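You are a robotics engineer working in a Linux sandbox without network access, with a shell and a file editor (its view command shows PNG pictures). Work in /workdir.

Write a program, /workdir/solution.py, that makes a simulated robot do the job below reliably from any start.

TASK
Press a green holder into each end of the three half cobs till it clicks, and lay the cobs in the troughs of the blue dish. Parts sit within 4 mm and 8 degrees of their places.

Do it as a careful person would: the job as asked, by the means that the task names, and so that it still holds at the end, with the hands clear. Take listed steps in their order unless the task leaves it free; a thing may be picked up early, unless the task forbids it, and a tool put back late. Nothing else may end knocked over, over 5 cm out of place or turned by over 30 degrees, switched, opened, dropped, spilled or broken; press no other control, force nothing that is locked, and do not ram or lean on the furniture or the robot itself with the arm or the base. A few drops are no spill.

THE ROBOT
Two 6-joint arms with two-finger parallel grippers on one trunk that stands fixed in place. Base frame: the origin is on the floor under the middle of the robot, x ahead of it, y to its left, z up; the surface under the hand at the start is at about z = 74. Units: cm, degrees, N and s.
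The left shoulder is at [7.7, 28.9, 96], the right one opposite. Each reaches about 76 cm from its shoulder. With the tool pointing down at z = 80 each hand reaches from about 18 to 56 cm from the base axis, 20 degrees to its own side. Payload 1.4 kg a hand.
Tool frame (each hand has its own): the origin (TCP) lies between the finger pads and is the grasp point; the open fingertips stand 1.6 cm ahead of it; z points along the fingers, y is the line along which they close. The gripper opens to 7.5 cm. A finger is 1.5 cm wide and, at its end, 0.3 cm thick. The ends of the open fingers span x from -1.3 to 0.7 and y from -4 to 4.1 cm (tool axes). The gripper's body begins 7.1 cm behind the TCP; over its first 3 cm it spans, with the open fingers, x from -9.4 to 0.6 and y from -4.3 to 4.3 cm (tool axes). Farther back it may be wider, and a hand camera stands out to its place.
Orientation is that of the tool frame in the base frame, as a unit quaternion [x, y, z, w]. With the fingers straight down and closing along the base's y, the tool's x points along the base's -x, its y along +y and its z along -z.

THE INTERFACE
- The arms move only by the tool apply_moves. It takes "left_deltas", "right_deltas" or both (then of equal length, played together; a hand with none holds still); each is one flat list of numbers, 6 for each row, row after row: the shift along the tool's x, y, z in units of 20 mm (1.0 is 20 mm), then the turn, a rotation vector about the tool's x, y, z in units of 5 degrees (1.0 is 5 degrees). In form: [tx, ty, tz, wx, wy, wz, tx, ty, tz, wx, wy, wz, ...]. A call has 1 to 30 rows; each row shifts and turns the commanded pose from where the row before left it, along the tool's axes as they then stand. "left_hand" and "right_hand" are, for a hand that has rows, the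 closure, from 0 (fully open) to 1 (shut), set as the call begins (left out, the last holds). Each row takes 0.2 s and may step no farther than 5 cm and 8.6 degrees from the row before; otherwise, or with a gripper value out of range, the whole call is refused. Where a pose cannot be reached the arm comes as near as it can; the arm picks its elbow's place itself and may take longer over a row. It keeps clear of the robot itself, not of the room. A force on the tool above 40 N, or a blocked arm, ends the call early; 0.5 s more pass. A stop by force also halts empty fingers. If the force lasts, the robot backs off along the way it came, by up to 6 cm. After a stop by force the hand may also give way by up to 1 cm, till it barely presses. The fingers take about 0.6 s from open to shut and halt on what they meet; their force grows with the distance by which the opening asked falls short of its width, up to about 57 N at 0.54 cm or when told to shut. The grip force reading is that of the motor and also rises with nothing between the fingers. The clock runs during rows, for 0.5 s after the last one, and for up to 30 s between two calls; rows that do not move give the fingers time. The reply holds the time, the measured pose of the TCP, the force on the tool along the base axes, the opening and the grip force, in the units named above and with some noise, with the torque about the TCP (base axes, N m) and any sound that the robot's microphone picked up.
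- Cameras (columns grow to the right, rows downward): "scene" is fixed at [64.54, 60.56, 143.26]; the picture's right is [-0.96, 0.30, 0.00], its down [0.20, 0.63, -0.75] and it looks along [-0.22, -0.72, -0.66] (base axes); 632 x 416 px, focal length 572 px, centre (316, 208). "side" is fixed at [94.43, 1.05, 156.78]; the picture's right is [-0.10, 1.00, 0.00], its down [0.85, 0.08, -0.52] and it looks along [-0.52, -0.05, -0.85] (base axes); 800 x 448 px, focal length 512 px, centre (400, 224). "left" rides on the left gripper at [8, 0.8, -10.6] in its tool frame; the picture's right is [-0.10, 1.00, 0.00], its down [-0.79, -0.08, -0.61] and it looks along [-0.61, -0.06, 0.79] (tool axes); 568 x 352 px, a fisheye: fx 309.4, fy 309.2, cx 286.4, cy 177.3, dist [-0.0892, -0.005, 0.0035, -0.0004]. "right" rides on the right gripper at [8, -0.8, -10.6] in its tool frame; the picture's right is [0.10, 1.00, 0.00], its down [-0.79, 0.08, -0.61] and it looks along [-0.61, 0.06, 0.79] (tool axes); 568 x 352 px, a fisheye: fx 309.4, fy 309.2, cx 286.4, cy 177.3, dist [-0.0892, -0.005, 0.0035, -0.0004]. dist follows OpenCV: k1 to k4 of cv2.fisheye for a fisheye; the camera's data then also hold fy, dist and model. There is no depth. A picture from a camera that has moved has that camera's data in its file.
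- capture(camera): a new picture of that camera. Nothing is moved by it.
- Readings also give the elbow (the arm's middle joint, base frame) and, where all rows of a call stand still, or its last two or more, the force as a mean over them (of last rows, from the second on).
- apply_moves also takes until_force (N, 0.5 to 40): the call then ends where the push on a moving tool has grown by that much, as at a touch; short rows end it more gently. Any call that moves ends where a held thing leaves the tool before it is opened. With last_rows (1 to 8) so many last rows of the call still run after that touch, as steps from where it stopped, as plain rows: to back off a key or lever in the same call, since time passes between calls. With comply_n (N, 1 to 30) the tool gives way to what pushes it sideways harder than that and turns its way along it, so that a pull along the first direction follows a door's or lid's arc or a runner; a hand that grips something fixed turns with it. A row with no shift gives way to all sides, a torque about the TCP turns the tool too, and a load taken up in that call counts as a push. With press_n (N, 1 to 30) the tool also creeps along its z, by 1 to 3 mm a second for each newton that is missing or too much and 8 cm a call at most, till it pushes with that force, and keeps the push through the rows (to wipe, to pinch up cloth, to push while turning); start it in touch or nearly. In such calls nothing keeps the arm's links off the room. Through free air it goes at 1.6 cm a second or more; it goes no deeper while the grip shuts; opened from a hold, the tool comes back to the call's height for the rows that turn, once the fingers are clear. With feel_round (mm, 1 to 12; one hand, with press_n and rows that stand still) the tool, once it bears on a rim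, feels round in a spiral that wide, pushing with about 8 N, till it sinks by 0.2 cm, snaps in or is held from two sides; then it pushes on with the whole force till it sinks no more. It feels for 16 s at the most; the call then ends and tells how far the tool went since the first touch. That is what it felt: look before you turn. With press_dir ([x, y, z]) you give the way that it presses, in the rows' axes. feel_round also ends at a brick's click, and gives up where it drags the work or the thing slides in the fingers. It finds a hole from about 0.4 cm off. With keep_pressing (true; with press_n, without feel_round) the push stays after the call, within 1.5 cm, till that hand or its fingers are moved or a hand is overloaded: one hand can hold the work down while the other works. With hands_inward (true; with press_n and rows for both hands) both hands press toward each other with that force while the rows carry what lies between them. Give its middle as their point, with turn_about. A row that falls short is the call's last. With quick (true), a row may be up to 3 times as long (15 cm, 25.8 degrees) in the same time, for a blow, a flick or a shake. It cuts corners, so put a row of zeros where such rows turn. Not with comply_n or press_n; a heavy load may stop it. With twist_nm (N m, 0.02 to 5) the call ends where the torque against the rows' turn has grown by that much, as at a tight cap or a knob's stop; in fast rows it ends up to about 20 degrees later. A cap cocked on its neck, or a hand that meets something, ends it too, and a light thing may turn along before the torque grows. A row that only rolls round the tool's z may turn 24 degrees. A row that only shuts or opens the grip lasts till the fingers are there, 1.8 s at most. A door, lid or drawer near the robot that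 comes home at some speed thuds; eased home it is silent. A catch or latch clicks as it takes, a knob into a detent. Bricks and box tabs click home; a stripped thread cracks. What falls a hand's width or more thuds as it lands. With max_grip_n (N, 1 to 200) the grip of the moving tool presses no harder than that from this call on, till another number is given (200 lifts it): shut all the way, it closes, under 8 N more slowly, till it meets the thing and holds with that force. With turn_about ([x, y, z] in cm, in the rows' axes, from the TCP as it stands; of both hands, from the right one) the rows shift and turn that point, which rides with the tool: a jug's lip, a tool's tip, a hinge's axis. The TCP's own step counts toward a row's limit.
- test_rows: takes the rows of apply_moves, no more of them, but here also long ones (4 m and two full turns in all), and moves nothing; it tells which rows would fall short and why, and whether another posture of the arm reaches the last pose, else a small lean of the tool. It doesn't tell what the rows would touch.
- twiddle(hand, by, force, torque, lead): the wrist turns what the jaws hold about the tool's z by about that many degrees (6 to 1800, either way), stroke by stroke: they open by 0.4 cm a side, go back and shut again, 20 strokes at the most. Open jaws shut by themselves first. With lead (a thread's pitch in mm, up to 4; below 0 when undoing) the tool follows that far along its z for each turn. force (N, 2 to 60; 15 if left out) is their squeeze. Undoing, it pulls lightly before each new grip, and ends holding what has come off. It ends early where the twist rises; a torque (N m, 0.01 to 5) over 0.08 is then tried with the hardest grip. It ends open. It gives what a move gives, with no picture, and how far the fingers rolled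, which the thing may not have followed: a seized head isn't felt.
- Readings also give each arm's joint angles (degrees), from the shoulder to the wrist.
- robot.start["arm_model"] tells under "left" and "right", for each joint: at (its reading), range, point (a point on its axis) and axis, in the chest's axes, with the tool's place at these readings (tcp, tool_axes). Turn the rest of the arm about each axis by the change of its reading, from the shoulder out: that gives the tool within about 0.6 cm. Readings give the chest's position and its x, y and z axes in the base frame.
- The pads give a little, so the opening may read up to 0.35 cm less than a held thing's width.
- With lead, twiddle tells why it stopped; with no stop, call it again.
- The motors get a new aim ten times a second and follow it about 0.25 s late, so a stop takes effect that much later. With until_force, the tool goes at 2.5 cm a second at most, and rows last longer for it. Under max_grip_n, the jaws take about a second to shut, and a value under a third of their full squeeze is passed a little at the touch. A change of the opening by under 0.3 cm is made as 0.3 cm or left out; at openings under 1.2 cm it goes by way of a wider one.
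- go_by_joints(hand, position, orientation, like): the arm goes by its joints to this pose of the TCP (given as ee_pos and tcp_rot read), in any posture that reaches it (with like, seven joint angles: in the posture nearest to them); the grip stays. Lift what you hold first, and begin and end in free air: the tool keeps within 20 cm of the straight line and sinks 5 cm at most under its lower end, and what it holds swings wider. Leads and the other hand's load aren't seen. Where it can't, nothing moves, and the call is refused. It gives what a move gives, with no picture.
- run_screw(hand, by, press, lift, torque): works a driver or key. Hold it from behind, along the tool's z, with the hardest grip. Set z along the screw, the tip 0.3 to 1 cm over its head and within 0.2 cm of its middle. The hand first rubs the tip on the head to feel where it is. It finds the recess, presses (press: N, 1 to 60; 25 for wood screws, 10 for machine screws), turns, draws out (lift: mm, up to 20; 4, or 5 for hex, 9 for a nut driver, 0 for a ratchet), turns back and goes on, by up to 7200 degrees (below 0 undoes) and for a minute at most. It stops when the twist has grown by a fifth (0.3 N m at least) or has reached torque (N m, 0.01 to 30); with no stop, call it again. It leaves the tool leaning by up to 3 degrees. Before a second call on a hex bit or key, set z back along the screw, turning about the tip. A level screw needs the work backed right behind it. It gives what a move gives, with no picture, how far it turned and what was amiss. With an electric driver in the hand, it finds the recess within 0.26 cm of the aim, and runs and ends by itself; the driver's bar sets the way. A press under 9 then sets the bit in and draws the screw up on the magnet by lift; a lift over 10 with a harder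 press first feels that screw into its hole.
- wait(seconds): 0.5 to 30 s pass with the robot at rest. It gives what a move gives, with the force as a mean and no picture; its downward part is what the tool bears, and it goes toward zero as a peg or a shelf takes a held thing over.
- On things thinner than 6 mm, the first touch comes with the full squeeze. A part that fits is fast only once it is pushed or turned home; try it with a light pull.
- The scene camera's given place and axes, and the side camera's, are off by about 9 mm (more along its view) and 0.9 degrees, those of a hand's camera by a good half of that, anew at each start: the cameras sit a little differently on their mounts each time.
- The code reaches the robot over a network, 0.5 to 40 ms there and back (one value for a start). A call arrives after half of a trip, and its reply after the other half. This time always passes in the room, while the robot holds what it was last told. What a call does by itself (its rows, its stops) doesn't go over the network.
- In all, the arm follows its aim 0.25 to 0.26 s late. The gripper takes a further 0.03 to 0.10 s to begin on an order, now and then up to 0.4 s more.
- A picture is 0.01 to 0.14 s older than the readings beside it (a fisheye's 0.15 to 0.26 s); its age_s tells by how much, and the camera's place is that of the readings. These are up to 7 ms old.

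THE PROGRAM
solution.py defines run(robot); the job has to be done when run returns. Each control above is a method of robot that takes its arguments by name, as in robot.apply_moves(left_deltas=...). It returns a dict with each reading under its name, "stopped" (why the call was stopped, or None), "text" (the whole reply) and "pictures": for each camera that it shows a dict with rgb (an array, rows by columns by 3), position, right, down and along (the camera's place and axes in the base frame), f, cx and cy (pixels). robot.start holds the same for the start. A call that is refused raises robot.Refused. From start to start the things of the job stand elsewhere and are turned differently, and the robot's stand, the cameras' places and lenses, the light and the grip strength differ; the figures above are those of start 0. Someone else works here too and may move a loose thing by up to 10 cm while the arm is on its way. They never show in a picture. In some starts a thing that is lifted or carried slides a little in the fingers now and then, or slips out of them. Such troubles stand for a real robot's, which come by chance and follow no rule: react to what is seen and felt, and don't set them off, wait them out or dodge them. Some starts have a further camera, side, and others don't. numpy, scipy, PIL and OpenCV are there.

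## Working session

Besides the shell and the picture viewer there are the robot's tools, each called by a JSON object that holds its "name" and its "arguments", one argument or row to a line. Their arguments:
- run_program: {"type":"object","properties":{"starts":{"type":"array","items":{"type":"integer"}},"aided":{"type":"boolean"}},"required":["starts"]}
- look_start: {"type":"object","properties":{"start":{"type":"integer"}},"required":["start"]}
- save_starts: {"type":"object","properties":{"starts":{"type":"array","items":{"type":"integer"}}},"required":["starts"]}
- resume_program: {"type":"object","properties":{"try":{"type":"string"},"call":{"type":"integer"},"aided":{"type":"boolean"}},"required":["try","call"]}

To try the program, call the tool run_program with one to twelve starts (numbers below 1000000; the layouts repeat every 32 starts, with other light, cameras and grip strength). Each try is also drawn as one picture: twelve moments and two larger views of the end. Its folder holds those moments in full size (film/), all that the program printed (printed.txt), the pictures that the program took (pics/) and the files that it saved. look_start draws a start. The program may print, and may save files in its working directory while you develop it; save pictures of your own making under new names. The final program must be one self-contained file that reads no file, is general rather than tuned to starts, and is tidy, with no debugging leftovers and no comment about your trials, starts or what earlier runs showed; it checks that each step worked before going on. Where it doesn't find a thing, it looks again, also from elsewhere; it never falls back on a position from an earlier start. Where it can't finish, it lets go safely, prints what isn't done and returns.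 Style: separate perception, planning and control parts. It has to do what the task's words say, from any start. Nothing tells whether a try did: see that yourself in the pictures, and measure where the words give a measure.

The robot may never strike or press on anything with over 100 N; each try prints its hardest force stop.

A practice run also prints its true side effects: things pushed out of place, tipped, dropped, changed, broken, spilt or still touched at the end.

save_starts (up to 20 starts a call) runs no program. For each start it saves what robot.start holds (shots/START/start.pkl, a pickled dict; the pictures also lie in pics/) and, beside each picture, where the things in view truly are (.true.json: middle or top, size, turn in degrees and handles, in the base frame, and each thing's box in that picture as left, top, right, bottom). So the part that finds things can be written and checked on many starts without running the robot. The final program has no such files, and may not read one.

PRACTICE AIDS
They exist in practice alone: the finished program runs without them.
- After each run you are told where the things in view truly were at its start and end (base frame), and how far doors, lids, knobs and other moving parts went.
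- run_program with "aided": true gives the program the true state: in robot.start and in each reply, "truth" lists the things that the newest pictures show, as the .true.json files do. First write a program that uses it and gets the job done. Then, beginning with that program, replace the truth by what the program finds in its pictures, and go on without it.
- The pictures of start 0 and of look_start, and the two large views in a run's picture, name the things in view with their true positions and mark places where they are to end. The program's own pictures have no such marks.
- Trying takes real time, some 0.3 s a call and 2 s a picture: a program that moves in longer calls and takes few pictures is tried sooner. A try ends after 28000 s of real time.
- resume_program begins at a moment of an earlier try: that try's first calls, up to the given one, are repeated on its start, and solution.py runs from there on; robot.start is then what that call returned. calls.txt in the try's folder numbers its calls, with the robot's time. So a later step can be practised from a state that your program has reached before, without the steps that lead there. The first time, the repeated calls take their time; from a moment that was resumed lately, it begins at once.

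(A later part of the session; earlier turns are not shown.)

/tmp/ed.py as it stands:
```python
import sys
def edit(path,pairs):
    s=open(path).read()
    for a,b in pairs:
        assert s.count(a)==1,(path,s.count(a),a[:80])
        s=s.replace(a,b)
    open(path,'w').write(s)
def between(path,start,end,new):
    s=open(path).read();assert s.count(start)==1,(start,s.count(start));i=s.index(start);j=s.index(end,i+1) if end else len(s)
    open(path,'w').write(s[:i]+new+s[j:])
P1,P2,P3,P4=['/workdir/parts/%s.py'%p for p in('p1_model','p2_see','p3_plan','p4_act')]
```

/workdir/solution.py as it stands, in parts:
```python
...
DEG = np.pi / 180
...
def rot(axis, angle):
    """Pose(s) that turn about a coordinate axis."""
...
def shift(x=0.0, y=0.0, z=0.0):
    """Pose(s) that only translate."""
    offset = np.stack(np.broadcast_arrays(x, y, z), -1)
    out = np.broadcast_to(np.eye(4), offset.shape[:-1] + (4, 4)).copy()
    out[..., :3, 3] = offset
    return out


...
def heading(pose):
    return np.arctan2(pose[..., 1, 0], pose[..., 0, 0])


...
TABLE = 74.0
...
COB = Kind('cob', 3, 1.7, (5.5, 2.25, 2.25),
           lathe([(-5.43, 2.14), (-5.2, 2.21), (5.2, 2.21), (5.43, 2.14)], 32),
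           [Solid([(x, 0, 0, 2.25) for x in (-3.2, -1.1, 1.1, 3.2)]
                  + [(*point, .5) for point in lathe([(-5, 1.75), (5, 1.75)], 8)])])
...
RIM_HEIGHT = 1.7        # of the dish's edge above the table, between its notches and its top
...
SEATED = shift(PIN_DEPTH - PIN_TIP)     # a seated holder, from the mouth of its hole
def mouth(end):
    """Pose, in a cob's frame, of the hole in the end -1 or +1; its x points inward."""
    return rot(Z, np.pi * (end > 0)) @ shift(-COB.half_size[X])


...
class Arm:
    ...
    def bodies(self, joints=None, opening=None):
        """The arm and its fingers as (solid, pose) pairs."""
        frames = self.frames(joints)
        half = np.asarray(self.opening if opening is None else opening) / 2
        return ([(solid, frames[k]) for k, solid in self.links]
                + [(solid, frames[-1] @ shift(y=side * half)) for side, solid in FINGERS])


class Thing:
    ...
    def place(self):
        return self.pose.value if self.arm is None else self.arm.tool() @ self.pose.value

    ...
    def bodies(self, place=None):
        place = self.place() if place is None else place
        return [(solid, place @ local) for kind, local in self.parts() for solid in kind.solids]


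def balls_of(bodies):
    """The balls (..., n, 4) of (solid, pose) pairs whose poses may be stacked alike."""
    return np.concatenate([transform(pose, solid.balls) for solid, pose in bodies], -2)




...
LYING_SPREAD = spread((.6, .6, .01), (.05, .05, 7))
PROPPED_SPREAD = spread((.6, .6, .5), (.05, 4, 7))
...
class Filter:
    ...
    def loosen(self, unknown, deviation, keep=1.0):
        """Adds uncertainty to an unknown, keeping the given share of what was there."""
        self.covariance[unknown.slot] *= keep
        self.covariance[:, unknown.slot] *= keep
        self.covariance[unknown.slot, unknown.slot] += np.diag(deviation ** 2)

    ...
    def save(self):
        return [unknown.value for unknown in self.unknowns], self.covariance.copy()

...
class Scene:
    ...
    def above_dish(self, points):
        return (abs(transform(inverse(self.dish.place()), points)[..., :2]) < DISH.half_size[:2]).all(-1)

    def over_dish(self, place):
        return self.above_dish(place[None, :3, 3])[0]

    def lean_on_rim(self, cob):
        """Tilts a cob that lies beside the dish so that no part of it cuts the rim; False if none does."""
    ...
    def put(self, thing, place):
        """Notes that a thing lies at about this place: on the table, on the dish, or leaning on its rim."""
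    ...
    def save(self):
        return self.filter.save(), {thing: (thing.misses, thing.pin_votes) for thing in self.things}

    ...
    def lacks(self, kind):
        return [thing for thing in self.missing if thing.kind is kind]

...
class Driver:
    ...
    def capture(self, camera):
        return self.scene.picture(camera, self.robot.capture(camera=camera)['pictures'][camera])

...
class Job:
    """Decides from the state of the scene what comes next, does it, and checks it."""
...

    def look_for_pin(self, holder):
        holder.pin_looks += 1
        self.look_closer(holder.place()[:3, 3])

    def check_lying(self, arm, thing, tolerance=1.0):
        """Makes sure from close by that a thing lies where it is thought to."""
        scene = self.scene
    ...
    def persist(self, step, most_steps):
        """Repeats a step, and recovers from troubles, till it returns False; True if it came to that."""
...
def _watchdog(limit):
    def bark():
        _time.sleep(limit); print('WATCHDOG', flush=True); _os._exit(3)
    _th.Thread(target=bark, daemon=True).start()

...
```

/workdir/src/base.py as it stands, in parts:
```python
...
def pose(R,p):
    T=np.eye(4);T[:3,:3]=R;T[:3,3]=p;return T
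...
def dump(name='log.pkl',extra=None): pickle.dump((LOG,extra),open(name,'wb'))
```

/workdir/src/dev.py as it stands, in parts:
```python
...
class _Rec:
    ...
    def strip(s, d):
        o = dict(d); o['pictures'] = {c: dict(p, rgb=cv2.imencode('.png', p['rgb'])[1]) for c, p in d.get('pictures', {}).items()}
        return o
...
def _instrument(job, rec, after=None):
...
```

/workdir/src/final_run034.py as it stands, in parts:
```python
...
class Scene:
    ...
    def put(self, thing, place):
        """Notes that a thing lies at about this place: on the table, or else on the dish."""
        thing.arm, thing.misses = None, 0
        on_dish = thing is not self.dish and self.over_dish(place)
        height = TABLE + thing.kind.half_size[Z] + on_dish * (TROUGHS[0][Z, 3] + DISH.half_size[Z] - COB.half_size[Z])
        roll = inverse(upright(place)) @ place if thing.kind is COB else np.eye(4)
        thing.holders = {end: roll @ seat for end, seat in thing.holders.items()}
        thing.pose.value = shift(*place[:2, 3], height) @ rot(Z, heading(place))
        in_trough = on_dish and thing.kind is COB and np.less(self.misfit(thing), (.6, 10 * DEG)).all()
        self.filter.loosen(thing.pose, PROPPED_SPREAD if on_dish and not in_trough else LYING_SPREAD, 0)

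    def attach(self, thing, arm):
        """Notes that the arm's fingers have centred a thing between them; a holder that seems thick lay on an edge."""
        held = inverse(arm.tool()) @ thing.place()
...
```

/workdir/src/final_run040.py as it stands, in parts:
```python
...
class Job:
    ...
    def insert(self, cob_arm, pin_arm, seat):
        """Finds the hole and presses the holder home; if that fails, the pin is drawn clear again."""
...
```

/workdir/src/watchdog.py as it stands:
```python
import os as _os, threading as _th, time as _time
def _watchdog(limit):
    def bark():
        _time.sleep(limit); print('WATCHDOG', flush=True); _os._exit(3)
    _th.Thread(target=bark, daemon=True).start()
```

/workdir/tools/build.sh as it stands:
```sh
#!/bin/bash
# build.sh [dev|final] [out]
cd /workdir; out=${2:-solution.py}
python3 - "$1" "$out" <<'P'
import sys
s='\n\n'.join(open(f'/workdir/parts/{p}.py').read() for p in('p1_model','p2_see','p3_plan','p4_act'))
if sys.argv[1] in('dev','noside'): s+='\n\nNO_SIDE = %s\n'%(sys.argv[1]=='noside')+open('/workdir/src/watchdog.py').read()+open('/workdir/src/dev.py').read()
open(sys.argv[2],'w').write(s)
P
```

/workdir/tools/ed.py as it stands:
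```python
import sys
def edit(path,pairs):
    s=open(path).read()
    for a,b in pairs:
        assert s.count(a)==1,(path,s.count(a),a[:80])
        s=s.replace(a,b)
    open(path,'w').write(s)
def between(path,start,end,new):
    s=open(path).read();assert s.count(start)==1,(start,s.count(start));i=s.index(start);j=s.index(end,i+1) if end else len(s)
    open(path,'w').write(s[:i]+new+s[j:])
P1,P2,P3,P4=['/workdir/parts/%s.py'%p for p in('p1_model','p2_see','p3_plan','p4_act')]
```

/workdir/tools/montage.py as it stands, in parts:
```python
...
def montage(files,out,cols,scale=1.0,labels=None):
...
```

```bash
cd /workdir && sed -n 70,120p src/dev.py; grep -n "def take_up" -A36 parts/p2_see.py; grep -n "pin_votes" parts/p2_see.py; sed -n 283,320p runs/041_start2059/calls.txt | tr '\n' ';'
```

```text
            if len(rec.log) - n > 5: print('   settle', n, len(rec.log) - n, (a.tool() - a.tool(job.driver.goals[a]))[:3, 3], np.degrees(job.driver.trims[a]).round(1))
    job.driver.settle = settle; job.hole = []
    fh = sc.find_holes
    def holes(pic):
        r = fh(pic); job.hole = [(px - pic.pixels((c.place() @ mouth(e))[None, :3, 3])[0]).round(1) for c, e, px in r] if getattr(job, 'hp', None) is not pic else job.hole; job.hp = pic; return r
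    sc.find_holes = holes


def run(robot):
    _watchdog(2400)
    rec = _Rec(robot); job = Job(rec); _instrument(job, rec); t0 = _time.process_time()
    import contextlib
    with open('log.txt', 'w', buffering=1) as f, contextlib.redirect_stdout(f):
        try: job.run()
        except Exception: print('CRASH', _tb.format_exc())
    L = open('log.txt').read().split('\n')
    print('cpu %.0f' % (_time.process_time() - t0), 'snaps', sum('heard: snap' in l for l in L), [l[:70] for l in L if l[:5] in ('Troub', 'Done.', 'Not d', 'CRASH')][:8])
    _pk.dump(rec.log, open('rec.pkl', 'wb'))
646:    def take_up(self, kind, place, pictures):
647-        """Supposes that a missing thing, the one that was last nearest, lies at this place."""
648-        thing = min(self.lacks(kind), key=lambda thing: np.linalg.norm(thing.place()[:3, 3] - place[:3, 3]))
649-        if len(thing.holders) == 1:
650-            handle = transform(*thing.holders.values(), grid((-1, 0, 1), [0], [0]))
651-            place = max((place, place @ rot(Z, np.pi)),
652-                        key=lambda pose: self.colour_share(HOLDER, pictures, transform(pose, handle)).sum())
653-        elif place[:3, X] @ thing.place()[:3, X] < 0:
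654-            place = place @ rot(Z, np.pi)
655-        self.put(thing, place)
656-        thing.pin_votes, thing.pin_looks = 0.0, 0
657-        self.missing.remove(thing)
658-        self.things.append(thing)
659-        return thing
660-
661-    def support(self, place, pictures):
662-        """How well the pictures would bear out the missing dish at about this place."""
663-        saved, matches = self.save(), []
664-        self.take_up(DISH, place, pictures)
665-        for picture in pictures:
666-            self.observe(picture)
667-            matches.append(self.dish.match)
668-        self.lose(self.dish)
669-        self.restore(saved)
670-        return np.nansum(np.array(matches) - .4)
671-
672-    def find(self, pictures, kinds=(DISH, COB, HOLDER)):
673-        """Takes up those missing things whose colour and edges the pictures show."""
674-        for kind in kinds:
675-            places = self.search(kind, pictures) if self.lacks(kind) else []
676-            if kind is DISH and self.lacks(kind):
677-                places += [self.dish.place()] * self.all_seen
678-                places = sorted(places, key=lambda place: self.support(place, pictures))[-1:]
679-            while places and self.lacks(kind):
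680-                supposed = [self.take_up(kind, places.pop(0), pictures) for _ in self.lacks(kind)[:len(places)]]
681-                values, covariance = self.filter.save()
682-                misses = {thing: thing.misses for thing in self.things}
567:        return self.filter.save(), {thing: (thing.misses, thing.pin_votes) for thing in self.things}
573:            thing.misses, thing.pin_votes = counts
587:        holder.pin_votes += sum(end * (value - .04) for end, value in contrast.items())
588:        if holder.pin_votes < 0:
589:            holder.pin_votes *= -1
656:        thing.pin_votes, thing.pin_looks = 0.0, 0
283 483.6 s apply_moves;284 485.3 s apply_moves;285 487.4 s apply_moves;286 487.5 s capture;287 491.8 s apply_moves;288 491.8 s capture;289 493.9 s apply_moves;290 495.1 s apply_moves;291 496.3 s apply_moves;292 497.5 s apply_moves;293 498.7 s apply_moves;294 499.8 s apply_moves;295 501.0 s apply_moves;296 502.1 s apply_moves;297 503.3 s apply_moves;298 504.4 s apply_moves;299 506.2 s apply_moves;300 508.3 s apply_moves;301 511.0 s apply_moves;302 512.8 s apply_moves;303 512.8 s capture;304 512.9 s capture;305 512.9 s capture;306 512.9 s capture;307 515.0 s go_by_joints;308 518.0 s apply_moves;309 518.0 s capture;310 524.2 s apply_moves;311 524.2 s capture;312 526.0 s apply_moves;313 526.0 s capture;314 527.8 s apply_moves;315 527.8 s capture;316 529.4 s go_by_joints;317 531.1 s apply_moves;318 531.1 s capture;319 531.7 s capture;320 531.8 s capture;
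```

{"name": "resume_program", "arguments": {
  "try": "041_start2059",
  "call": 302,
  "aided": true
}}

```text
start 2059: the program crashed; ended at 513 s after 0 calls; force stops 0; side effects: none; picture: runs/044_start2059/film.png
truly, at the start (base frame, cm): corn dish middle [50.0, -8.7, 75.0], turned -133.0 degrees; half corn cob middle [54.8, 15.9, 76.2], turned -127.0 degrees; half corn cob middle [39.3, 7.1, 76.2], turned 66.0 degrees; half corn cob middle [26.5, -3.8, 76.2], turned -118.0 degrees; corn holder middle [45.6, 15.8, 74.9], turned -137.0 degrees; corn holder middle [61.0, -1.0, 74.9], turned -90.0 degrees; corn holder middle [63.0, 9.4, 74.9], turned -153.0 degrees; corn holder middle [31.9, -12.4, 74.9], turned -34.0 degrees; corn holder middle [37.5, -18.1, 74.9], turned 0.0 degrees; corn holder middle [43.2, -27.1, 74.9], turned 79.0 degrees; crooked bamboo piece middle [16.1, -24.0, 75.0], turned -45.0 degrees; zigzag bamboo piece middle [24.3, -33.4, 75.0], turned -133.0 degrees; tee bamboo piece middle [13.4, -35.8, 75.0], turned -47.0 degrees; leaflet middle [65.5, -24.5, 87.3], turned -135.0 degrees; thick bamboo piece middle [21.6, -43.9, 75.0], turned 41.0 degrees
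truly, at the end (base frame, cm): corn dish middle [50.0, -8.7, 75.0], turned -133.0 degrees; half corn cob middle [54.8, 15.9, 76.2], turned -127.0 degrees; half corn cob middle [54.8, -13.2, 76.9], turned 47.0 degrees; half corn cob middle [45.1, -4.4, 77.0], turned 47.0 degrees; corn holder middle [50.6, -17.8, 76.9], turned -43.0 degrees; corn holder middle [54.3, 0.7, 75.5], turned -155.0 degrees; corn holder middle [59.1, -8.7, 76.9], turned -43.0 degrees; corn holder middle [40.9, -8.9, 76.9], turned 137.0 degrees; corn holder middle [31.6, -4.9, 74.9], turned 60.0 degrees; corn holder middle [49.4, 0.2, 76.9], turned 137.0 degrees; leaflet middle [65.5, -24.5, 87.3], turned -135.0 degrees
Traceback (most recent call last):
  File "solution.py", line 2517, in run
    rec = _Rec(robot); job = Job(rec); _instrument(job, rec); t0 = _time.process_time()
                             ~~~^^^^^
  File "solution.py", line 1946, in __init__
    self.scene = Scene(robot.start)
                 ~~~~~^^^^^^^^^^^^^
  File "solution.py", line 629, in __init__
    self.nominal_mounts = {arm.name: inverse(read_pose(start, arm)) @ camera_pose(start['pictures'][arm.name])
                                                                                  ~~~~~~~~~~~~~~~~~^^^^^^^^^^
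KeyError: 'left'
```

```bash
cd /workdir && grep -n "SPREAD" parts/p1_model.py parts/p2_see.py | head -20; grep -n "def lean_on_rim" -B8 -A45 parts/p2_see.py; sed -n 560,645p parts/p2_see.py; grep -n "^HOLDER" -A6 parts/p1_model.py; grep -n "^DISH" -A6 parts/p1_model.py
```

```text
parts/p2_see.py:22:ROOT_SPREAD = spread((1, .4, .4), (.5, 1, .3))
parts/p2_see.py:23:ZERO_SPREAD = np.radians([.6, .8, .8, 3, 2.5, 2.5])
parts/p2_see.py:24:PLAY_SPREAD = np.radians([.1, .08, .1, .2, .15, .15])
parts/p2_see.py:25:MOUNT_SPREAD = spread((.3, .3, .7), .4)
parts/p2_see.py:26:STAND_SPREAD = spread((.5, .5, 1.2), .7)
parts/p2_see.py:27:LYING_SPREAD = spread((.6, .6, .01), (.05, .05, 7))
parts/p2_see.py:28:PROPPED_SPREAD = spread((.6, .6, .5), (.05, 4, 7))
parts/p2_see.py:29:NUDGED_SPREAD = spread((.25, .25, .01), (.05, .05, 3))
parts/p2_see.py:30:GRIPPED_SPREAD = spread((.12, .02, .1), (.05, .7, .4))
parts/p2_see.py:31:SLIDING_SPREAD = spread((.3, .01, .45), (.01, 8, .1))
parts/p2_see.py:253:        self.arms = [Arm(name, add(shift(6, 30 * side, 96), ROOT_SPREAD), add(np.zeros(6), ZERO_SPREAD),
parts/p2_see.py:254:                         add(np.zeros(6), PLAY_SPREAD)) for name, side in (('left', 1), ('right', -1))]
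parts/p2_see.py:260:        self.cameras = {name: add(mount, MOUNT_SPREAD) for name, mount in self.nominal_mounts.items()}
parts/p2_see.py:262:        self.cameras.update({name: add(camera_pose(start['pictures'][name]), STAND_SPREAD) for name in self.fixed})
parts/p2_see.py:263:        self.missing = [Thing(kind, add(np.eye(4), LYING_SPREAD))
parts/p2_see.py:343:        self.filter.loosen(thing.pose, PROPPED_SPREAD if propped else LYING_SPREAD, 0)
parts/p2_see.py:355:        self.filter.loosen(thing.pose, GRIPPED_SPREAD, 0)
parts/p2_see.py:375:        self.filter.loosen(thing.pose, NUDGED_SPREAD / (3 if self.over_dish(thing.place()) else 1))
parts/p2_see.py:380:            self.filter.loosen(thing.pose, NUDGED_SPREAD)
parts/p2_see.py:455:        score = blue @ weights - ((errors / ZERO_SPREAD) ** 2).sum(1) / 2
315-        return [trough for trough in self.troughs() if clearance(transform(trough, COB.solids[0].balls), others) > 0]
316-
317-    def above_dish(self, points):
318-        return (abs(transform(inverse(self.dish.place()), points)[..., :2]) < DISH.half_size[:2]).all(-1)
319-
320-    def over_dish(self, place):
321-        return self.above_dish(place[None, :3, 3])[0]
322-
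323:    def lean_on_rim(self, cob):
324-        """Tilts a cob that lies beside the dish so that no part of it cuts the rim; False if none does."""
325-        poses = cob.place() @ rot(Y, np.radians(np.arange(-24, 25, 2)))
326-        balls = balls_of(cob.bodies(poses))
327-        rises = (TABLE + RIM_HEIGHT * self.above_dish(balls[..., :3]) + balls[..., 3] - balls[..., Z]).max(-1)
328-        leans = rises.min() > .15
329-        if leans:
330-            cob.pose.value = shift(z=rises.min()) @ poses[rises.argmin()]
331-        return leans
332-
333-    def put(self, thing, place):
334-        """Notes that a thing lies at about this place: on the table, on the dish, or leaning on its rim."""
335-        thing.arm, thing.misses = None, 0
336-        on_dish = thing is not self.dish and self.over_dish(place)
337-        height = TABLE + thing.kind.half_size[Z] + on_dish * (TROUGHS[0][Z, 3] + DISH.half_size[Z] - COB.half_size[Z])
338-        roll = inverse(upright(place)) @ place if thing.kind is COB else np.eye(4)
339-        thing.holders = {end: roll @ seat for end, seat in thing.holders.items()}
340-        thing.pose.value = shift(*place[:2, 3], height) @ rot(Z, heading(place))
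341-        in_trough = on_dish and thing.kind is COB and np.less(self.misfit(thing), (.6, 10 * DEG)).all()
342-        propped = not in_trough if on_dish else thing.kind is COB and self.lean_on_rim(thing)
343-        self.filter.loosen(thing.pose, PROPPED_SPREAD if propped else LYING_SPREAD, 0)
344-
345-    def attach(self, thing, arm):
346-        """Notes that the arm's fingers have centred a thing between them; a holder that seems thick lay on an edge."""
347-        held = inverse(arm.tool()) @ thing.place()
348-        axis, across = unit(held[:3, X] * (1, 0, 1)), np.array([0, np.sign(held[Y, Y]), 0])
349-        pose = shift(held[X, 3], 0, held[Z, 3])
350-        pose[:3, :3] = np.c_[axis, across, np.cross(axis, across)]
351-        if thing.kind is HOLDER and arm.opening > 2 * HOLDER.half_size[Y] + .1:
352-            pose = pose @ rot(X, np.pi / 4)
353-        thing.pose.value, thing.arm, arm.load = pose, arm, thing
354-        thing.gripped, thing.width, thing.presses = pose, arm.opening, 0
355-        self.filter.loosen(thing.pose, GRIPPED_SPREAD, 0)
356-
357-    def detach(self, arm):
358-        thing, arm.load = arm.load, None
359-        self.put(thing, thing.place())
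360-        return thing
361-
362-    def join(self, cob, end, seat, arm):
363-        """Notes that the holder in an arm's hand now sits in the cob."""
364-        cob.holders[end], cob.presses = seat, 0
365-        self.things.remove(arm.load)
366-        arm.load = None
367-
368-    def turn_round(self, cob):
        slide, whole = (to_step(inverse(pose) @ thing.pose.value) for pose in (before, thing.gripped))
        slight = np.linalg.norm(slide[:3]) < .2 and np.linalg.norm(slide[3:]) < 4 * DEG
        if slight or np.linalg.norm(whole[3:]) > LARGEST_SWIVEL[thing.kind] and not thing.match > .92:
            self.restore(saved)
            self.observe(picture)

    def save(self):
        return self.filter.save(), {thing: (thing.misses, thing.pin_votes) for thing in self.things}

    def restore(self, saved):
        """Takes back what pictures have told since the state was saved."""
        self.filter.restore(saved[0])
        for thing, counts in saved[1].items():
            thing.misses, thing.pin_votes = counts

    def find_pin(self, picture, holder):
        """Weighs on which end of a holder the picture shows the pin, and turns the holder round if need be."""
        screen = [body for bodies in picture.robot.values() for body in bodies] + [(HOLDER.solids[0], holder.place())]
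        screen += [body for thing in self.things for body in thing.bodies()
                   if thing is not holder and not (thing is self.dish and self.over_dish(holder.place()))]
        contrast = {}
        for end in (-1, 1):
            points = transform(holder.place(), grid(end * np.linspace(2.2, 3.6, 9), [0], [0]))
            pixels = picture.pixels(points)
            if (picture.within(pixels).all() and np.linalg.norm(pixels[-1] - pixels[0]) > 5
                    and not hidden(picture.pose[:3, 3], points, screen, .15).any()):
                contrast[end] = picture.thin_line(points)
        holder.pin_votes += sum(end * (value - .04) for end, value in contrast.items())
        if holder.pin_votes < 0:
            holder.pin_votes *= -1
            holder.pose.value = holder.pose.value @ rot(Z, np.pi)
            self.filter.loosen(holder.pose, spread((.15, .15, .01), (.05, .05, 3)), 0)

    # ---- finding things

    def colour_share(self, kind, pictures, points):
        """For each point, the share of the pictures that could show it which have the kind's colour there.

        Cobs may lie in the dish, so their colour speaks for the dish too.
        """
        coloured, views = np.zeros(len(points)), np.zeros(len(points))
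        covering = [thing for thing in self.things if thing is not self.dish and (thing.arm or kind is not DISH)]
        for picture in pictures:
            pixels = picture.pixels(points)
            seen = np.flatnonzero(picture.within(pixels))
            placed = self.placed(self.place_robot(picture)[1])
            screen = [body for thing in covering for body in thing.bodies(placed[thing][0])]
            screen += [body for bodies in picture.robot.values() for body in bodies]
            seen = seen[~hidden(picture.pose[:3, 3], points[seen], screen, .3)]
            views[seen] += 1
            coloured[seen] += picture.shows(kind, pixels[seen]) + .6 * (kind is DISH) * picture.shows(COB, pixels[seen])
        return coloured / (views + .2)

    def search(self, kind, pictures):
        """Poses on the table, best first, at which the pictures agree on something of the kind's colour and size."""
        cell = .5 if kind is DISH else .3
        middle, half = ((45, 0), 80) if kind is DISH else (self.dish.place()[:2, 3], 45)
        xs, ys = (np.arange(centre - half, centre + half, cell) for centre in middle)
        points = np.stack(np.broadcast_arrays(xs[:, None], ys, TABLE + kind.half_size[Z]), -1)
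        share = np.zeros(points.shape[:2], np.float32)
        near = self.outside(points, self.patch) < ROAMING if self.all_seen else share == 0
        share[near] = self.colour_share(kind, pictures, points[near])
        size, rim = np.array(kind.half_size[:2]), .3 * kind.half_size[Y] + .5
        steps = np.arange(1, (np.linalg.norm(size) + rim) / cell + 2) * cell
        steps = np.r_[-steps[::-1], 0, steps]
        turns = np.arange(0, 180, 6) * DEG
        scores = []
        for turn in turns:
            local = np.stack(np.meshgrid(steps, steps, indexing='ij'), -1) @ rot(Z, turn)[:2, :2]
            beyond = (abs(local) - size).max(-1)
            inside, around = beyond < -.2, (beyond > .3) & (beyond < rim + .3)
            scores.append(cv2.filter2D(share, -1, inside / inside.sum() - around / around.sum()))
        score, turn = np.max(scores, 0), turns[np.argmax(scores, 0)]
        poses = []
        for _ in range(kind.count + 3):
            best = np.unravel_index(score.argmax(), score.shape)
            if score[best] < .35:
                break
            poses.append(shift(*points[best]) @ rot(Z, turn[best]))
            local = transform(inverse(poses[-1]), points)[..., :2]
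            score[(abs(local) < size + .8 * size.min()).all(-1)] = 0
        return poses

    def lacks(self, kind):
        return [thing for thing in self.missing if thing.kind is kind]

177:HOLDER = Kind('holder', 6, .1, (1.75, .9, .9),
178-              lathe([(-1.77, .68), (-1.57, .86), (1.6, .88), (1.71, .83)], 24, 3.3),
179-              [Solid(grid((-1.3, 0, 1.25), (-.4, .4), (-.4, .4), [.5])),
180-               Solid([(x, 0, 0, .2) for x in (2.2, 3, PIN_TIP - .2)])])
181-DISH = Kind('dish', 1, 0, (7.2, 10.8, 1.05),
182-            slab([(-.7, .38), (0, .12), (.7, .07), (1.05, .39)], (7.2, 10.77), 1.42),
183-            [box((-7.2, 7.2), (-10.8, 10.8), (-1.05, .75))])
181:DISH = Kind('dish', 1, 0, (7.2, 10.8, 1.05),
182-            slab([(-.7, .38), (0, .12), (.7, .07), (1.05, .39)], (7.2, 10.77), 1.42),
183-            [box((-7.2, 7.2), (-10.8, 10.8), (-1.05, .75))])
184-RIM_HEIGHT = 1.7        # of the dish's edge above the table, between its notches and its top
185-TROUGH_PITCH = 6.55
186-TROUGHS = [shift(0, k * TROUGH_PITCH, 1.95) for k in (-1, 0, 1)]
187-SEATED = shift(PIN_DEPTH - PIN_TIP)     # a seated holder, from the mouth of its hole
```

```bash
cd /workdir && sed -n 406,560p parts/p2_see.py; cd runs/041_start2059/pics; python3 - <<'E'
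import cv2,sys
sys.path.insert(0,'/workdir/tools')
from montage import montage
import numpy as np
def crop(f,x,y,r=45):
    im=cv2.imread(f);im=cv2.copyMakeBorder(im,r,r,r,r,0);return cv2.resize((255*(im[y:y+2*r,x:x+2*r]/255.)**.7).astype('uint8'),None,fx=4,fy=4,interpolation=cv2.INTER_CUBIC)
montage([crop('373_right.png',315,65),crop('389_left.png',280,120),crop('475_left.png',284,100)],'/tmp/m.png',3,1,['373','389','475'])
E
```

```text
    def placed(self, tools):
        """The place and slopes of each thing, given those of the tools."""
        return {thing: self.filter.chain(*(tools[thing.arm.name] if thing.arm else (np.eye(4), None)), thing.pose)
                for thing in self.things}

    def screen(self, picture, placed, thing, skip=None):
        """The bodies that may hide a part of a thing: robot and other parts, but not the hand that holds it close."""
        bodies = [body for arm, some in picture.robot.items() for body in some
                  if not (arm is thing.arm and picture.is_close_up(thing))]
        others = [other for other in self.things if other is not self.dish or not self.over_dish(placed[thing][0])]
        return bodies + [(kind.solids[0], placed[other][0] @ local) for other in others
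                         for k, (kind, local) in enumerate(other.parts()) if (other, k) != (thing, skip)]

    def marks(self, picture, tools):
        """The outlines that a picture may show: (thing, kind, place, slopes, bodies that may hide it)."""
        placed = self.placed(tools)
        for thing, (place, slopes) in placed.items():
            for k, (kind, local) in enumerate(thing.parts()[:1 if picture.is_close_up(thing) else None]):
                yield thing, kind, place @ local, slopes, self.screen(picture, placed, thing, k)
        for arm, (_, opening) in picture.postures.items():
            if arm.name == picture.camera and not arm.load and opening > 2.5:
                for side in (-1, 1):
                    place = tools[arm.name][0] @ shift(y=side * opening / 2) @ np.diag([1., side, 1, 1])
                    yield None, FINGERTIP, place, tools[arm.name][1], []

    def seat_camera(self, picture):
        """Finds where a hand's camera sits: by where the open fingertips stand out best, then by their edges."""
        shifts = grid(*[np.arange(-most, most, step) for most, step in ((1.4, .1), (1.4, .1), (3, .2))])
        contrast = -.01 * np.linalg.norm(shifts, axis=1)
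        for _, kind, place, _, _ in self.marks(picture, self.place_robot(picture)[1]):
            local, _, normals, _ = picture.contour(kind, place)
            used = on_outline(kind, local)
            pixels = picture.project(transform(inverse(picture.pose) @ place, local[used]) - shifts[:, None])
            inside, outside = (sample(picture.light, pixels + 2 * k * normals[used]) for k in (-1, 1))
            contrast += np.log(outside / inside).clip(-.6, .6).sum(1)
        mount = self.cameras[picture.camera]
        mount.value = mount.value @ shift(*shifts[contrast.argmax()])
        self.filter.update(lambda shrink: self.evidence(picture, [], shrink, {}, set()), SHRINKING[-2:] * 2)

    def turn_wrist(self, arm, picture):
        """A first guess of how a wrist's readings err: the angles that put the blue of a picture on the dish."""
        errors = np.radians(grid([0], [0], [0], *[np.arange(-15, 16, 1.5)] * 3))
        points = grid(np.arange(-12, 13, 1.6), np.arange(-15.2, 16, 1.6), [.5])
        weights = np.where((abs(points) < DISH.half_size).all(1), 1, -1)
        readings = picture.postures[arm][0]
        cameras = arm.tool(readings + arm.error(readings) + errors) @ self.cameras[arm.name].value
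        pixels = picture.project(transform(inverse(cameras) @ self.dish.place(), points))
        blue = picture.shows(DISH, pixels) & picture.within(pixels)
        score = blue @ weights - ((errors / ZERO_SPREAD) ** 2).sum(1) / 2
        arm.zero.value = arm.zero.value + errors[score.argmax()]

    def find_holes(self, picture):
        """(cob, end, pixel) for the open holes of held cobs that the picture shows from near by."""
        placed = self.placed(self.place_robot(picture)[1])
        eye, holes = picture.pose[:3, 3], []
        for cob, end in itertools.product([thing for thing in placed if thing.arm and thing.kind is COB], (-1, 1)):
            face = placed[cob][0] @ mouth(end)
            point, ray = face[None, :3, 3], face[:3, 3] - eye
            if (end not in cob.holders and np.linalg.norm(ray) < 30 and unit(ray) @ face[:3, X] > .4
                    and picture.within(picture.pixels(point))[0]
                    and not hidden(eye, point, self.screen(picture, placed, cob, 0), 0)[0]):
                holes.append((cob, end, picture.dark_spot(face)))
        return [hole for hole in holes if hole[2] is not None]

    def trace(self, picture, kind, place, slopes, screen, roughness, shrink):
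        """Finds a thing's edges near its expected outline; None if too little of that is in view."""
        contour = picture.contour(kind, place)
        if contour is None:
            return None
        local, pixels, normals, length = contour
        points = transform(place, local)
        visible = picture.within(pixels) & on_outline(kind, local)
        if visible.sum() >= 4:
            visible[visible] = ~hidden(picture.pose[:3, 3], points[visible], screen, .12 if shrink < .3 else .3)
        if visible.sum() < 4:
            return None
        points, pixels, normals = points[visible], pixels[visible], normals[visible]
        gradient = (picture.gradients(points) * normals[:, None]).sum(-1)
        rows = np.c_[gradient, np.cross(points, gradient)] @ slopes
        tolerance = max(1.5, roughness * np.linalg.norm(gradient, axis=1).mean())
        doubt = np.sqrt(((rows @ self.filter.covariance) * rows).sum(1).max())
        reach = round(max(2 * tolerance, shrink * min(3 * doubt, .1 * length, 40)))
        offsets, found = picture.edges(kind, pixels, normals, reach)
        receding = gradient @ (place[:3, 3] - picture.pose[:3, 3])
        return Edges(rows[found], offsets[found], receding[found], reach, len(points),
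                     (abs(offsets[found]) < tolerance).sum())

    def age(self, picture):
        """The play in a joint is another one the farther the arm has moved since the last picture."""
        for arm, (readings, _) in picture.postures.items():
            keep = np.exp(-np.linalg.norm(readings - self.seen_at[arm]) / .5)
            arm.play.value = arm.play.value * keep
            self.filter.loosen(arm.play, PLAY_SPREAD * np.sqrt(1.01 - keep ** 2), keep)
            self.seen_at[arm] = readings

    def evidence(self, picture, holes, shrink, tally, doubted):
        """Yields (rows, weights, offsets) of what a picture shows, and tallies the edges matched for each thing."""
        (_, camera_slopes), tools = self.place_robot(picture)
        tally.clear()
        for thing, kind, place, slopes, screen in self.marks(picture, tools):
            roughness = (ROUGHNESS if thing and thing.arm else LYING_ROUGHNESS).get(kind, 0)
            edges = self.trace(picture, kind, place, slopes - camera_slopes, screen, roughness, shrink)
            if edges:
                tally[thing] = tally.get(thing, 0) + np.array([edges.matched, edges.visible])
                if thing not in doubted and len(edges.offsets) >= 4:
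                    yield edges.rows, edges.weights(picture.is_close_up(thing)), edges.offsets
        placed = self.placed(tools)
        for cob, end, pixel in holes:
            place, slopes = placed[cob]
            point = (place @ mouth(end))[None, :3, 3]
            gradient = picture.gradients(point)[0].T
            yield (np.c_[gradient, np.cross(point, gradient)] @ (slopes - camera_slopes),
                   np.eye(2) / (HOLE_NOISE * np.linalg.norm(gradient[0])) ** 2, pixel - picture.pixels(point)[0])

    def observe(self, picture):
        """Refines everything by a picture, and notes which things it confirms."""
        self.age(picture)
        holes, tally, doubted = self.find_holes(picture), {}, set()
        saved = self.filter.save()
        for _ in range(2):
            self.filter.restore(saved)
            self.filter.update(lambda shrink: self.evidence(picture, holes, shrink, tally, doubted), SHRINKING)
            wrong = {thing for thing, (matched, visible) in tally.items() if matched < .4 * visible and thing}
            if wrong <= doubted:
                break
            doubted |= wrong
        self.place_robot(picture)
        for thing in self.things:
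            matched, visible = tally.get(thing, (0, 0))
            thing.match = matched / visible if visible >= 8 else np.nan
            if thing.match > .55:
                thing.misses = 0
                if thing.kind is HOLDER and thing.arm is None:
                    self.find_pin(picture, thing)
            elif thing.match < .3:
                thing.misses += 1

    @staticmethod
    def follow_slide(cob):
        """Puts a held cob as far beyond the fingertips as their opening tells."""
        across = np.cross(cob.pose.value[:3, X], (0, 1, 0))
        outward = unit(across * np.sign(across[Z]))
        beyond = np.sqrt(cob.width ** 2 - cob.arm.opening ** 2) / 2
        cob.pose.value = shift(*(beyond - (cob.pose.value[:3, 3] - TIP) @ outward) * outward) @ cob.pose.value

    def observe_load(self, picture, thing):
        """The same, but gives up the known place of a thing in the hand if it has clearly slid."""
        self.age(picture)
        if thing.kind is COB and thing.arm.holds_by_tips():
            self.follow_slide(thing)
        saved, before = self.save(), thing.pose.value
        self.filter.loosen(thing.pose, SLIDING_SPREAD)
        self.observe(picture)
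        slide, whole = (to_step(inverse(pose) @ thing.pose.value) for pose in (before, thing.gripped))
```

View /tmp/m.png

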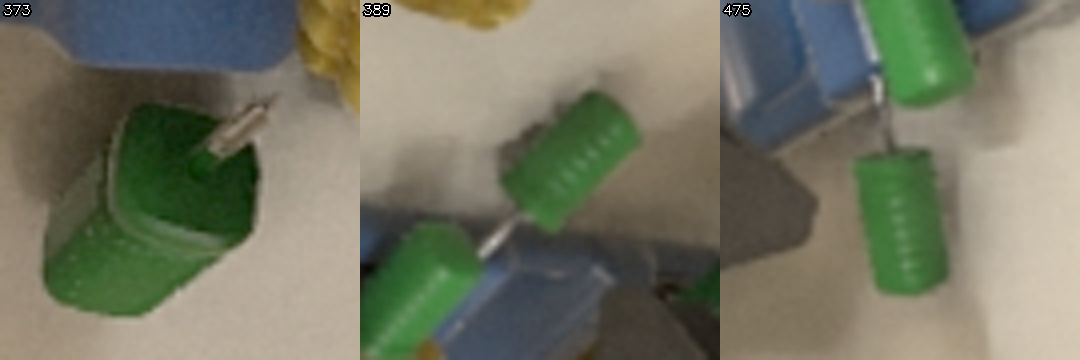

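```bash
cd /workdir && ls -d runs/03[5-9]* && diff <(cat src/final_run040.py) runs/037*/solution.py | tail -32 | cut -c1-260
```

```text
runs/035_start1035
runs/035_start1049
runs/035_start1050
runs/036_start1050
runs/037_start1050
runs/038_start1050
runs/039_start1050
<                 if not step():
<                     return True
<                 in_a_row = 0
<             except Trouble as trouble:
<                 print('Trouble:', trouble)
<                 in_a_row += 1
<                 if in_a_row > 8:
<                     break
<         return False
< 
<     def report(self):
<         scene = self.scene
<         faults = [f'a cob has {len(cob.holders)} of its 2 holders and lies {scene.misfit(cob)[0]:.1f} cm off a trough'
<                   for cob in scene.things if cob.kind is COB and not scene.is_done(cob)]
<         faults += [f'a {thing.kind.name} was not found' for thing in scene.missing]
<         print('Not done: ' + '; '.join(faults) if faults else 'Done.')
< 
<     def run(self):
<         if not self.persist(self.step, 90) and self.surveyed:
<             self.persist(self.clear_hands, 5)
<         self.report()
< 
< 
---
> import pickle
2429c3,6
<     Job(robot).run()
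---
>     for c in ('scene',):
>         r = robot.capture(camera=c)
>         for t in r['truth']:
>             if 'corn' in t['name']: print({k: v for k, v in t.items() if k != 'box'})
```

```bash
cd /workdir && cp src/final_run040.py solution.py && md5sum solution.py runs/042_start2079/solution.py && diff -rq parts src/parts_v10; for r in 036 038 039; do echo == $r; tail -22 runs/${r}_start1050/solution.py | cut -c1-240; done
```

```text
14323dc591c871a7db85a3c57279014a  solution.py
14323dc591c871a7db85a3c57279014a  runs/042_start2079/solution.py
== 036
import pickle
def run(robot):
    for c in ('scene',):
        r = robot.capture(camera=c)
        for t in r['truth']:
            if 'corn' in t['name']: print({k: v for k, v in t.items() if k != 'box'})
== 038
    start = dict(robot.wait(seconds=.5))
    shots = {c: robot.capture(camera=c) for c in ('left', 'right', 'side', 'scene')}
    start['pictures'] = {c: s['pictures'][c] for c, s in shots.items()}
    truth = [t for s in shots.values() for t in s['truth']]
    rec = _Rec(robot); rec.start = start; rec.last = start; rec.log = [('start', {}, rec.strip(start))]
    job = Job(rec); sc = job.scene
    job.driver.adrift = set(sc.arms)
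    cobs = {tuple(t['centre']) for t in truth if t['name'] == 'half corn cob'}
    pins = np.array([t['centre'] for t in truth if t['name'] == 'corn holder'])
    for cob, c in zip(sc.lacks(COB), cobs):
        cob.pose.value = shift(*c[:2])
        if abs(c[0] - 43.9) > .5:
            cob.holders = {e: mouth(e) @ SEATED for e in (-1, 1)}
    del sc.missing[-4:]
    sc.prior = sc.filter.save()
    _instrument(job, rec)
    import contextlib
    with open('log.txt', 'w', buffering=1) as f, contextlib.redirect_stdout(f):
        try: job.run()
        except Exception: print('CRASH', _tb.format_exc())
    print([l[:70] for l in open('log.txt') if l[:5] in ('Troub', 'Done.', 'Not d', 'CRASH')][:8])
    _pk.dump(rec.log, open('rec.pkl', 'wb'))
== 039
    start = dict(robot.wait(seconds=.5))
    shots = {c: robot.capture(camera=c) for c in ('left', 'right', 'side', 'scene')}
    start['pictures'] = {c: s['pictures'][c] for c, s in shots.items()}
    truth = [t for s in shots.values() for t in s['truth']]
    rec = _Rec(robot); rec.start = start; rec.last = start; rec.log = [('start', {}, rec.strip(start))]
    job = Job(rec); sc = job.scene
    job.driver.adrift = set(sc.arms)
    cobs = {tuple(t['centre']) for t in truth if t['name'] == 'half corn cob'}
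    pins = np.array([t['centre'] for t in truth if t['name'] == 'corn holder'])
    for cob, c in zip(sc.lacks(COB), cobs):
        cob.pose.value = shift(*c[:2])
        if abs(c[0] - 43.9) > .5:
            cob.holders = {e: mouth(e) @ SEATED for e in (-1, 1)}
    del sc.missing[-4:]
    sc.prior = sc.filter.save()
    _instrument(job, rec)
    import contextlib
    with open('log.txt', 'w', buffering=1) as f, contextlib.redirect_stdout(f):
        try: job.run()
        except Exception: print('CRASH', _tb.format_exc())
    print([l[:70] for l in open('log.txt') if l[:5] in ('Troub', 'Done.', 'Not d', 'CRASH')][:8])
    _pk.dump(rec.log, open('rec.pkl', 'wb'))
```

```bash
cd /workdir && cat > /tmp/e.py <<'E'
import sys;sys.path.insert(0,'/workdir/tools')
from ed import *
between(P2,'    def lean_on_rim(self, cob):','    def put(self','''    def lean_on_rim(self, thing):
        """Tilts a thing that lies beside the dish so that no part of it cuts the rim."""
        poses = thing.place() @ rot(Y, np.radians(np.arange(-24, 25, 2)))
        balls = balls_of(thing.bodies(poses))
        rises = (TABLE + RIM_HEIGHT * self.above_dish(balls[..., :3]) + balls[..., 3] - balls[..., Z]).max(-1)
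        if rises.min() > .15 and not self.over_dish(thing.place()):
            thing.pose.value = shift(z=rises.min()) @ poses[rises.argmin()]
            self.filter.loosen(thing.pose, PROPPED_SPREAD, 0)

''')
edit(P2,[('''        propped = not in_trough if on_dish else thing.kind is COB and self.lean_on_rim(thing)
        self.filter.loosen(thing.pose, PROPPED_SPREAD if propped else LYING_SPREAD, 0)
''','''        self.filter.loosen(thing.pose, PROPPED_SPREAD if on_dish and not in_trough else LYING_SPREAD, 0)
        if thing.kind is COB:
            self.lean_on_rim(thing)
''')])
edit(P4,[('''    def look_for_pin(self, holder):
        holder.pin_looks += 1
''','''    def look_for_pin(self, holder):
        """One more look at a holder; a pin that has stayed unseen may be resting on the dish's rim."""
        if holder.pin_looks:
            self.scene.lean_on_rim(holder)
        holder.pin_looks += 1
'''),('self.persist(self.step, 90)','self.persist(self.step, 130)')])
E
python3 /tmp/e.py && tools/build.sh dev /tmp/dev.py && cat > /tmp/harness.py <<'E'


def run(robot):
    _watchdog(2400)
    start = dict(robot.wait(seconds=.5))
    shots = {c: robot.capture(camera=c) for c in ('left', 'right', 'side', 'scene')}
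    start['pictures'] = {c: s['pictures'][c] for c, s in shots.items()}
    truth = [t for s in shots.values() for t in s['truth']]
    rec = _Rec(robot); rec.start = start; rec.last = start; rec.log = [('start', {}, rec.strip(start))]
    job = Job(rec); sc = job.scene
    job.driver.adrift = set(sc.arms)
    cobs = {tuple(t['centre']) for t in truth if t['name'] == 'half corn cob'}
    for cob, c in zip(sc.lacks(COB), cobs):
        cob.pose.value = shift(*c[:2])
        if c[2] > 76.6:
            cob.holders = {e: mouth(e) @ SEATED for e in (-1, 1)}
    del sc.missing[-4:]
    sc.prior = sc.filter.save()
    _instrument(job, rec)
    lp = job.look_for_pin
    def look(h):
        lp(h); P = h.place()
        print('pin look', len(rec.log), h.pin_looks, (P @ shift(1.1))[:3, 3], 'yaw %.0f pitch %.1f votes %.2f match %.2f' % (heading(P) / DEG, np.arcsin(P[2, 0]) / DEG, h.pin_votes, h.match))
    job.look_for_pin = look
    import contextlib
    with open('log.txt', 'w', buffering=1) as f, contextlib.redirect_stdout(f):
        try: job.run()
        except Exception: print('CRASH', _tb.format_exc())
    print([l[:70] for l in open('log.txt') if l[:5] in ('Troub', 'Done.', 'Not d', 'CRASH')][:8])
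    _pk.dump(rec.log, open('rec.pkl', 'wb'))
E
cat /tmp/dev.py /tmp/harness.py > solution.py && python3 -m py_compile solution.py && echo built
```

```text
built
```

{"name": "resume_program", "arguments": {
  "try": "041_start2059",
  "call": 302,
  "aided": true
}}

```text
start 2059: the program ran to its end; ended at 929 s after 251 calls; force stops 0; side effects: none; picture: runs/045_start2059/film.png
truly, at the start (base frame, cm): corn dish middle [50.0, -8.7, 75.0], turned -133.0 degrees; half corn cob middle [54.8, 15.9, 76.2], turned -127.0 degrees; half corn cob middle [39.3, 7.1, 76.2], turned 66.0 degrees; half corn cob middle [26.5, -3.8, 76.2], turned -118.0 degrees; corn holder middle [45.6, 15.8, 74.9], turned -137.0 degrees; corn holder middle [61.0, -1.0, 74.9], turned -90.0 degrees; corn holder middle [63.0, 9.4, 74.9], turned -153.0 degrees; corn holder middle [31.9, -12.4, 74.9], turned -34.0 degrees; corn holder middle [37.5, -18.1, 74.9], turned 0.0 degrees; corn holder middle [43.2, -27.1, 74.9], turned 79.0 degrees; crooked bamboo piece middle [16.1, -24.0, 75.0], turned -45.0 degrees; zigzag bamboo piece middle [24.3, -33.4, 75.0], turned -133.0 degrees; tee bamboo piece middle [13.4, -35.8, 75.0], turned -47.0 degrees; leaflet middle [65.5, -24.5, 87.3], turned -135.0 degrees; thick bamboo piece middle [21.6, -43.9, 75.0], turned 41.0 degrees
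truly, at the end (base frame, cm): corn dish middle [50.0, -8.7, 75.0], turned -133.0 degrees; half corn cob middle [49.8, -8.8, 77.0], turned -133.0 degrees; half corn cob middle [54.8, -13.2, 76.9], turned 47.0 degrees; half corn cob middle [45.1, -4.4, 77.0], turned 47.0 degrees; corn holder middle [50.6, -17.8, 76.9], turned -43.0 degrees; corn holder middle [45.5, -13.3, 77.0], turned 136.0 degrees; corn holder middle [59.1, -8.7, 76.9], turned -43.0 degrees; corn holder middle [40.8, -8.9, 76.9], turned 137.0 degrees; corn holder middle [54.0, -4.3, 77.0], turned -43.0 degrees; corn holder middle [49.4, 0.1, 76.9], turned 137.0 degrees; zigzag bamboo piece middle [24.3, -33.4, 75.0], turned -133.0 degrees; thick bamboo piece middle [21.6, -43.9, 75.0], turned 41.0 degrees; crooked bamboo piece middle [16.1, -24.0, 75.0], turned -45.0 degrees; tee bamboo piece middle [13.4, -35.8, 75.0], turned -47.0 degrees; leaflet middle [65.5, -24.5, 87.3], turned -135.0 degrees; iron frame middle [7.4, -51.3, 74.9], turned -135.0 degrees
['Done.\n']
```

```bash
cd /workdir && cp src/final_run040.py solution.py && d=$(ls -d runs/*_start2059 | tail -1) && echo $d && grep -v "push\|held" $d/log.txt | cut -c1-190 | head -50
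```

```text
runs/045_start2059
1 t514 survey
   things d10[49. -8.] c11[44. -4.] c13[54. 16.] c12[ 54. -13.] h14[31. -4.]v2.5 h15[54.  1.]v0.4 missing []
pin look 52 1 [53.4   0.63 74.99] yaw -146 pitch 0.0 votes 0.39 match 0.90
pin look 54 2 [53.35  0.95 75.44] yaw -153 pitch 13.6 votes 0.39 match 0.95
pin look 56 3 [53.5   0.92 75.25] yaw -154 pitch 13.0 votes 0.46 match 0.95
pin look 58 4 [53.43  0.93 75.34] yaw -154 pitch 13.1 votes 0.63 match 0.97
58 t609 take R h15[54.  1.] slant-42/open3.6/sc0.5
   lying 60 holder m0.95 v0.82  true-est [ 1.   -0.27  0.12] 
   attach [-0.22  0.75] t-42.0 w1.74 lean-0 tip0.07
68 t626 carry R
   lying 77 holder m0.95 v0.90  true-est [ 1.  -0.4 -0. ] 
78 t644 take L h14[31. -4.] slant0/open3.6/sc3.1
   lying 80 holder m1.00 v2.52  true-est [ 1.14 -0.26 -0.02] 
   attach [-0.18  0.77] t0.2 w1.74 lean-0 tip0.13
87 t664 carry L
   lying 98 holder m1.00 v2.54  true-est [ 0.96 -0.54 -0.  ] 
99 t685 take L h15[39.  3.] slant0/open3.6/sc3.0
   lying 100 holder m1.00 v1.03  true-est [ 1.04 -0.37 -0.  ] 
   attach [-0.2   0.78] t0.0 w1.73 lean-0 tip0.12
107 t702 carry L
   lying 114 holder m1.00 v1.06  true-est [ 0.87 -0.47 -0.  ] 
115 t717 take R h15[39.  3.] slant20/open4.0/sc3.2
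   lying 117 holder m1.00 v1.07  true-est [ 0.92 -0.4  -0.  ] 
   attach [-0.37  1.09] t19.9 w1.70 lean0 tip0.17
125 t734 take L c13[54. 16.] slant22/open6.6/sc2.7
   lying 127 cob m1.00   true-est [ 0.94 -0.41 -0.02] 
   attach [-0.33  0.67] t22.0 w4.45 lean0 tip1.09
136 t751 press L R
   ! 159 heard: snap
164 t796 take R h14[33. -5.] slant20/open4.0/sc3.2
   lying 166 holder m1.00 v2.69  true-est [ 0.95 -0.48  0.  ] 
   attach [-0.23  1.04] t20.4 w1.72 lean1 tip0.16
174 t814 press L R
   ! 197 heard: snap
202 t863 lay L
202 t863 set_aside L
202 t863 carry L
   lying 214 cob m0.98   true-est [ 0.74 -0.44  0.05] misfit 17.53 1.2
215 t883 take R c13[51. 13.] slant42/open5.6/sc1.1
   lying 217 cob m1.00   true-est [ 0.77 -0.16  0.05] misfit 17.30 1.3
   attach [-0.15  0.83] t41.9 w4.45 lean-0 tip1.26
225 t901 lay R
   lying 229 dish mnan   true-est [ 1.15 -0.18 -0.04] 
   lying 236 cob m1.00   true-est [1.27 0.03 0.  ] misfit 0.26 2.0
237 t916 review
   fits 0.13 0.17 0.17
Done.
```

```bash
cd /workdir && export OMP_NUM_THREADS=1 && cp -r parts src/parts_v11 && tools/build.sh final && cp solution.py src/final_run046.py && md5sum solution.py && awk 'length>120{print FILENAME": "FNR}' solution.py; python3 -m py_compile solution.py && diff src/final_run040.py solution.py; timeout 300 python3 tools/quick.py 3 13 20 26 27 | cut -c1-120
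```

```text
80b1da54639424a131f4481cc889294a  solution.py
694,697c694,697
<     def lean_on_rim(self, cob):
<         """Tilts a cob that lies beside the dish so that no part of it cuts the rim; False if none does."""
<         poses = cob.place() @ rot(Y, np.radians(np.arange(-24, 25, 2)))
<         balls = balls_of(cob.bodies(poses))
---
>     def lean_on_rim(self, thing):
>         """Tilts a thing that lies beside the dish so that no part of it cuts the rim."""
>         poses = thing.place() @ rot(Y, np.radians(np.arange(-24, 25, 2)))
>         balls = balls_of(thing.bodies(poses))
699,702c699,701
<         leans = rises.min() > .15
<         if leans:
<             cob.pose.value = shift(z=rises.min()) @ poses[rises.argmin()]
<         return leans
---
>         if rises.min() > .15 and not self.over_dish(thing.place()):
>             thing.pose.value = shift(z=rises.min()) @ poses[rises.argmin()]
>             self.filter.loosen(thing.pose, PROPPED_SPREAD, 0)
713,714c712,714
<         propped = not in_trough if on_dish else thing.kind is COB and self.lean_on_rim(thing)
<         self.filter.loosen(thing.pose, PROPPED_SPREAD if propped else LYING_SPREAD, 0)
---
>         self.filter.loosen(thing.pose, PROPPED_SPREAD if on_dish and not in_trough else LYING_SPREAD, 0)
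>         if thing.kind is COB:
>             self.lean_on_rim(thing)
2083a2084,2086
>         """One more look at a holder; a pin that has stayed unseen may be resting on the dish's rim."""
>         if holder.pin_looks:
>             self.scene.lean_on_rim(holder)
2423c2426
<         if not self.persist(self.step, 90) and self.surveyed:
---
>         if not self.persist(self.step, 130) and self.surveyed:
3 OK 37s {'dr': 3, 'ca': 8, 'se': 0} cobs L L R R L {}
13 OK 13s {'dr': 0, 'ca': 6, 'se': 0} cobs L L L {}
20 OK 29s {'dr': 2, 'ca': 8, 'se': 2} cobs L R R L L {}
26 OK 26s {'dr': 3, 'ca': 9, 'se': 2} cobs L L L R R R L {}
27 OK 14s {'dr': 1, 'ca': 6, 'se': 1} cobs L R R L R {}
```

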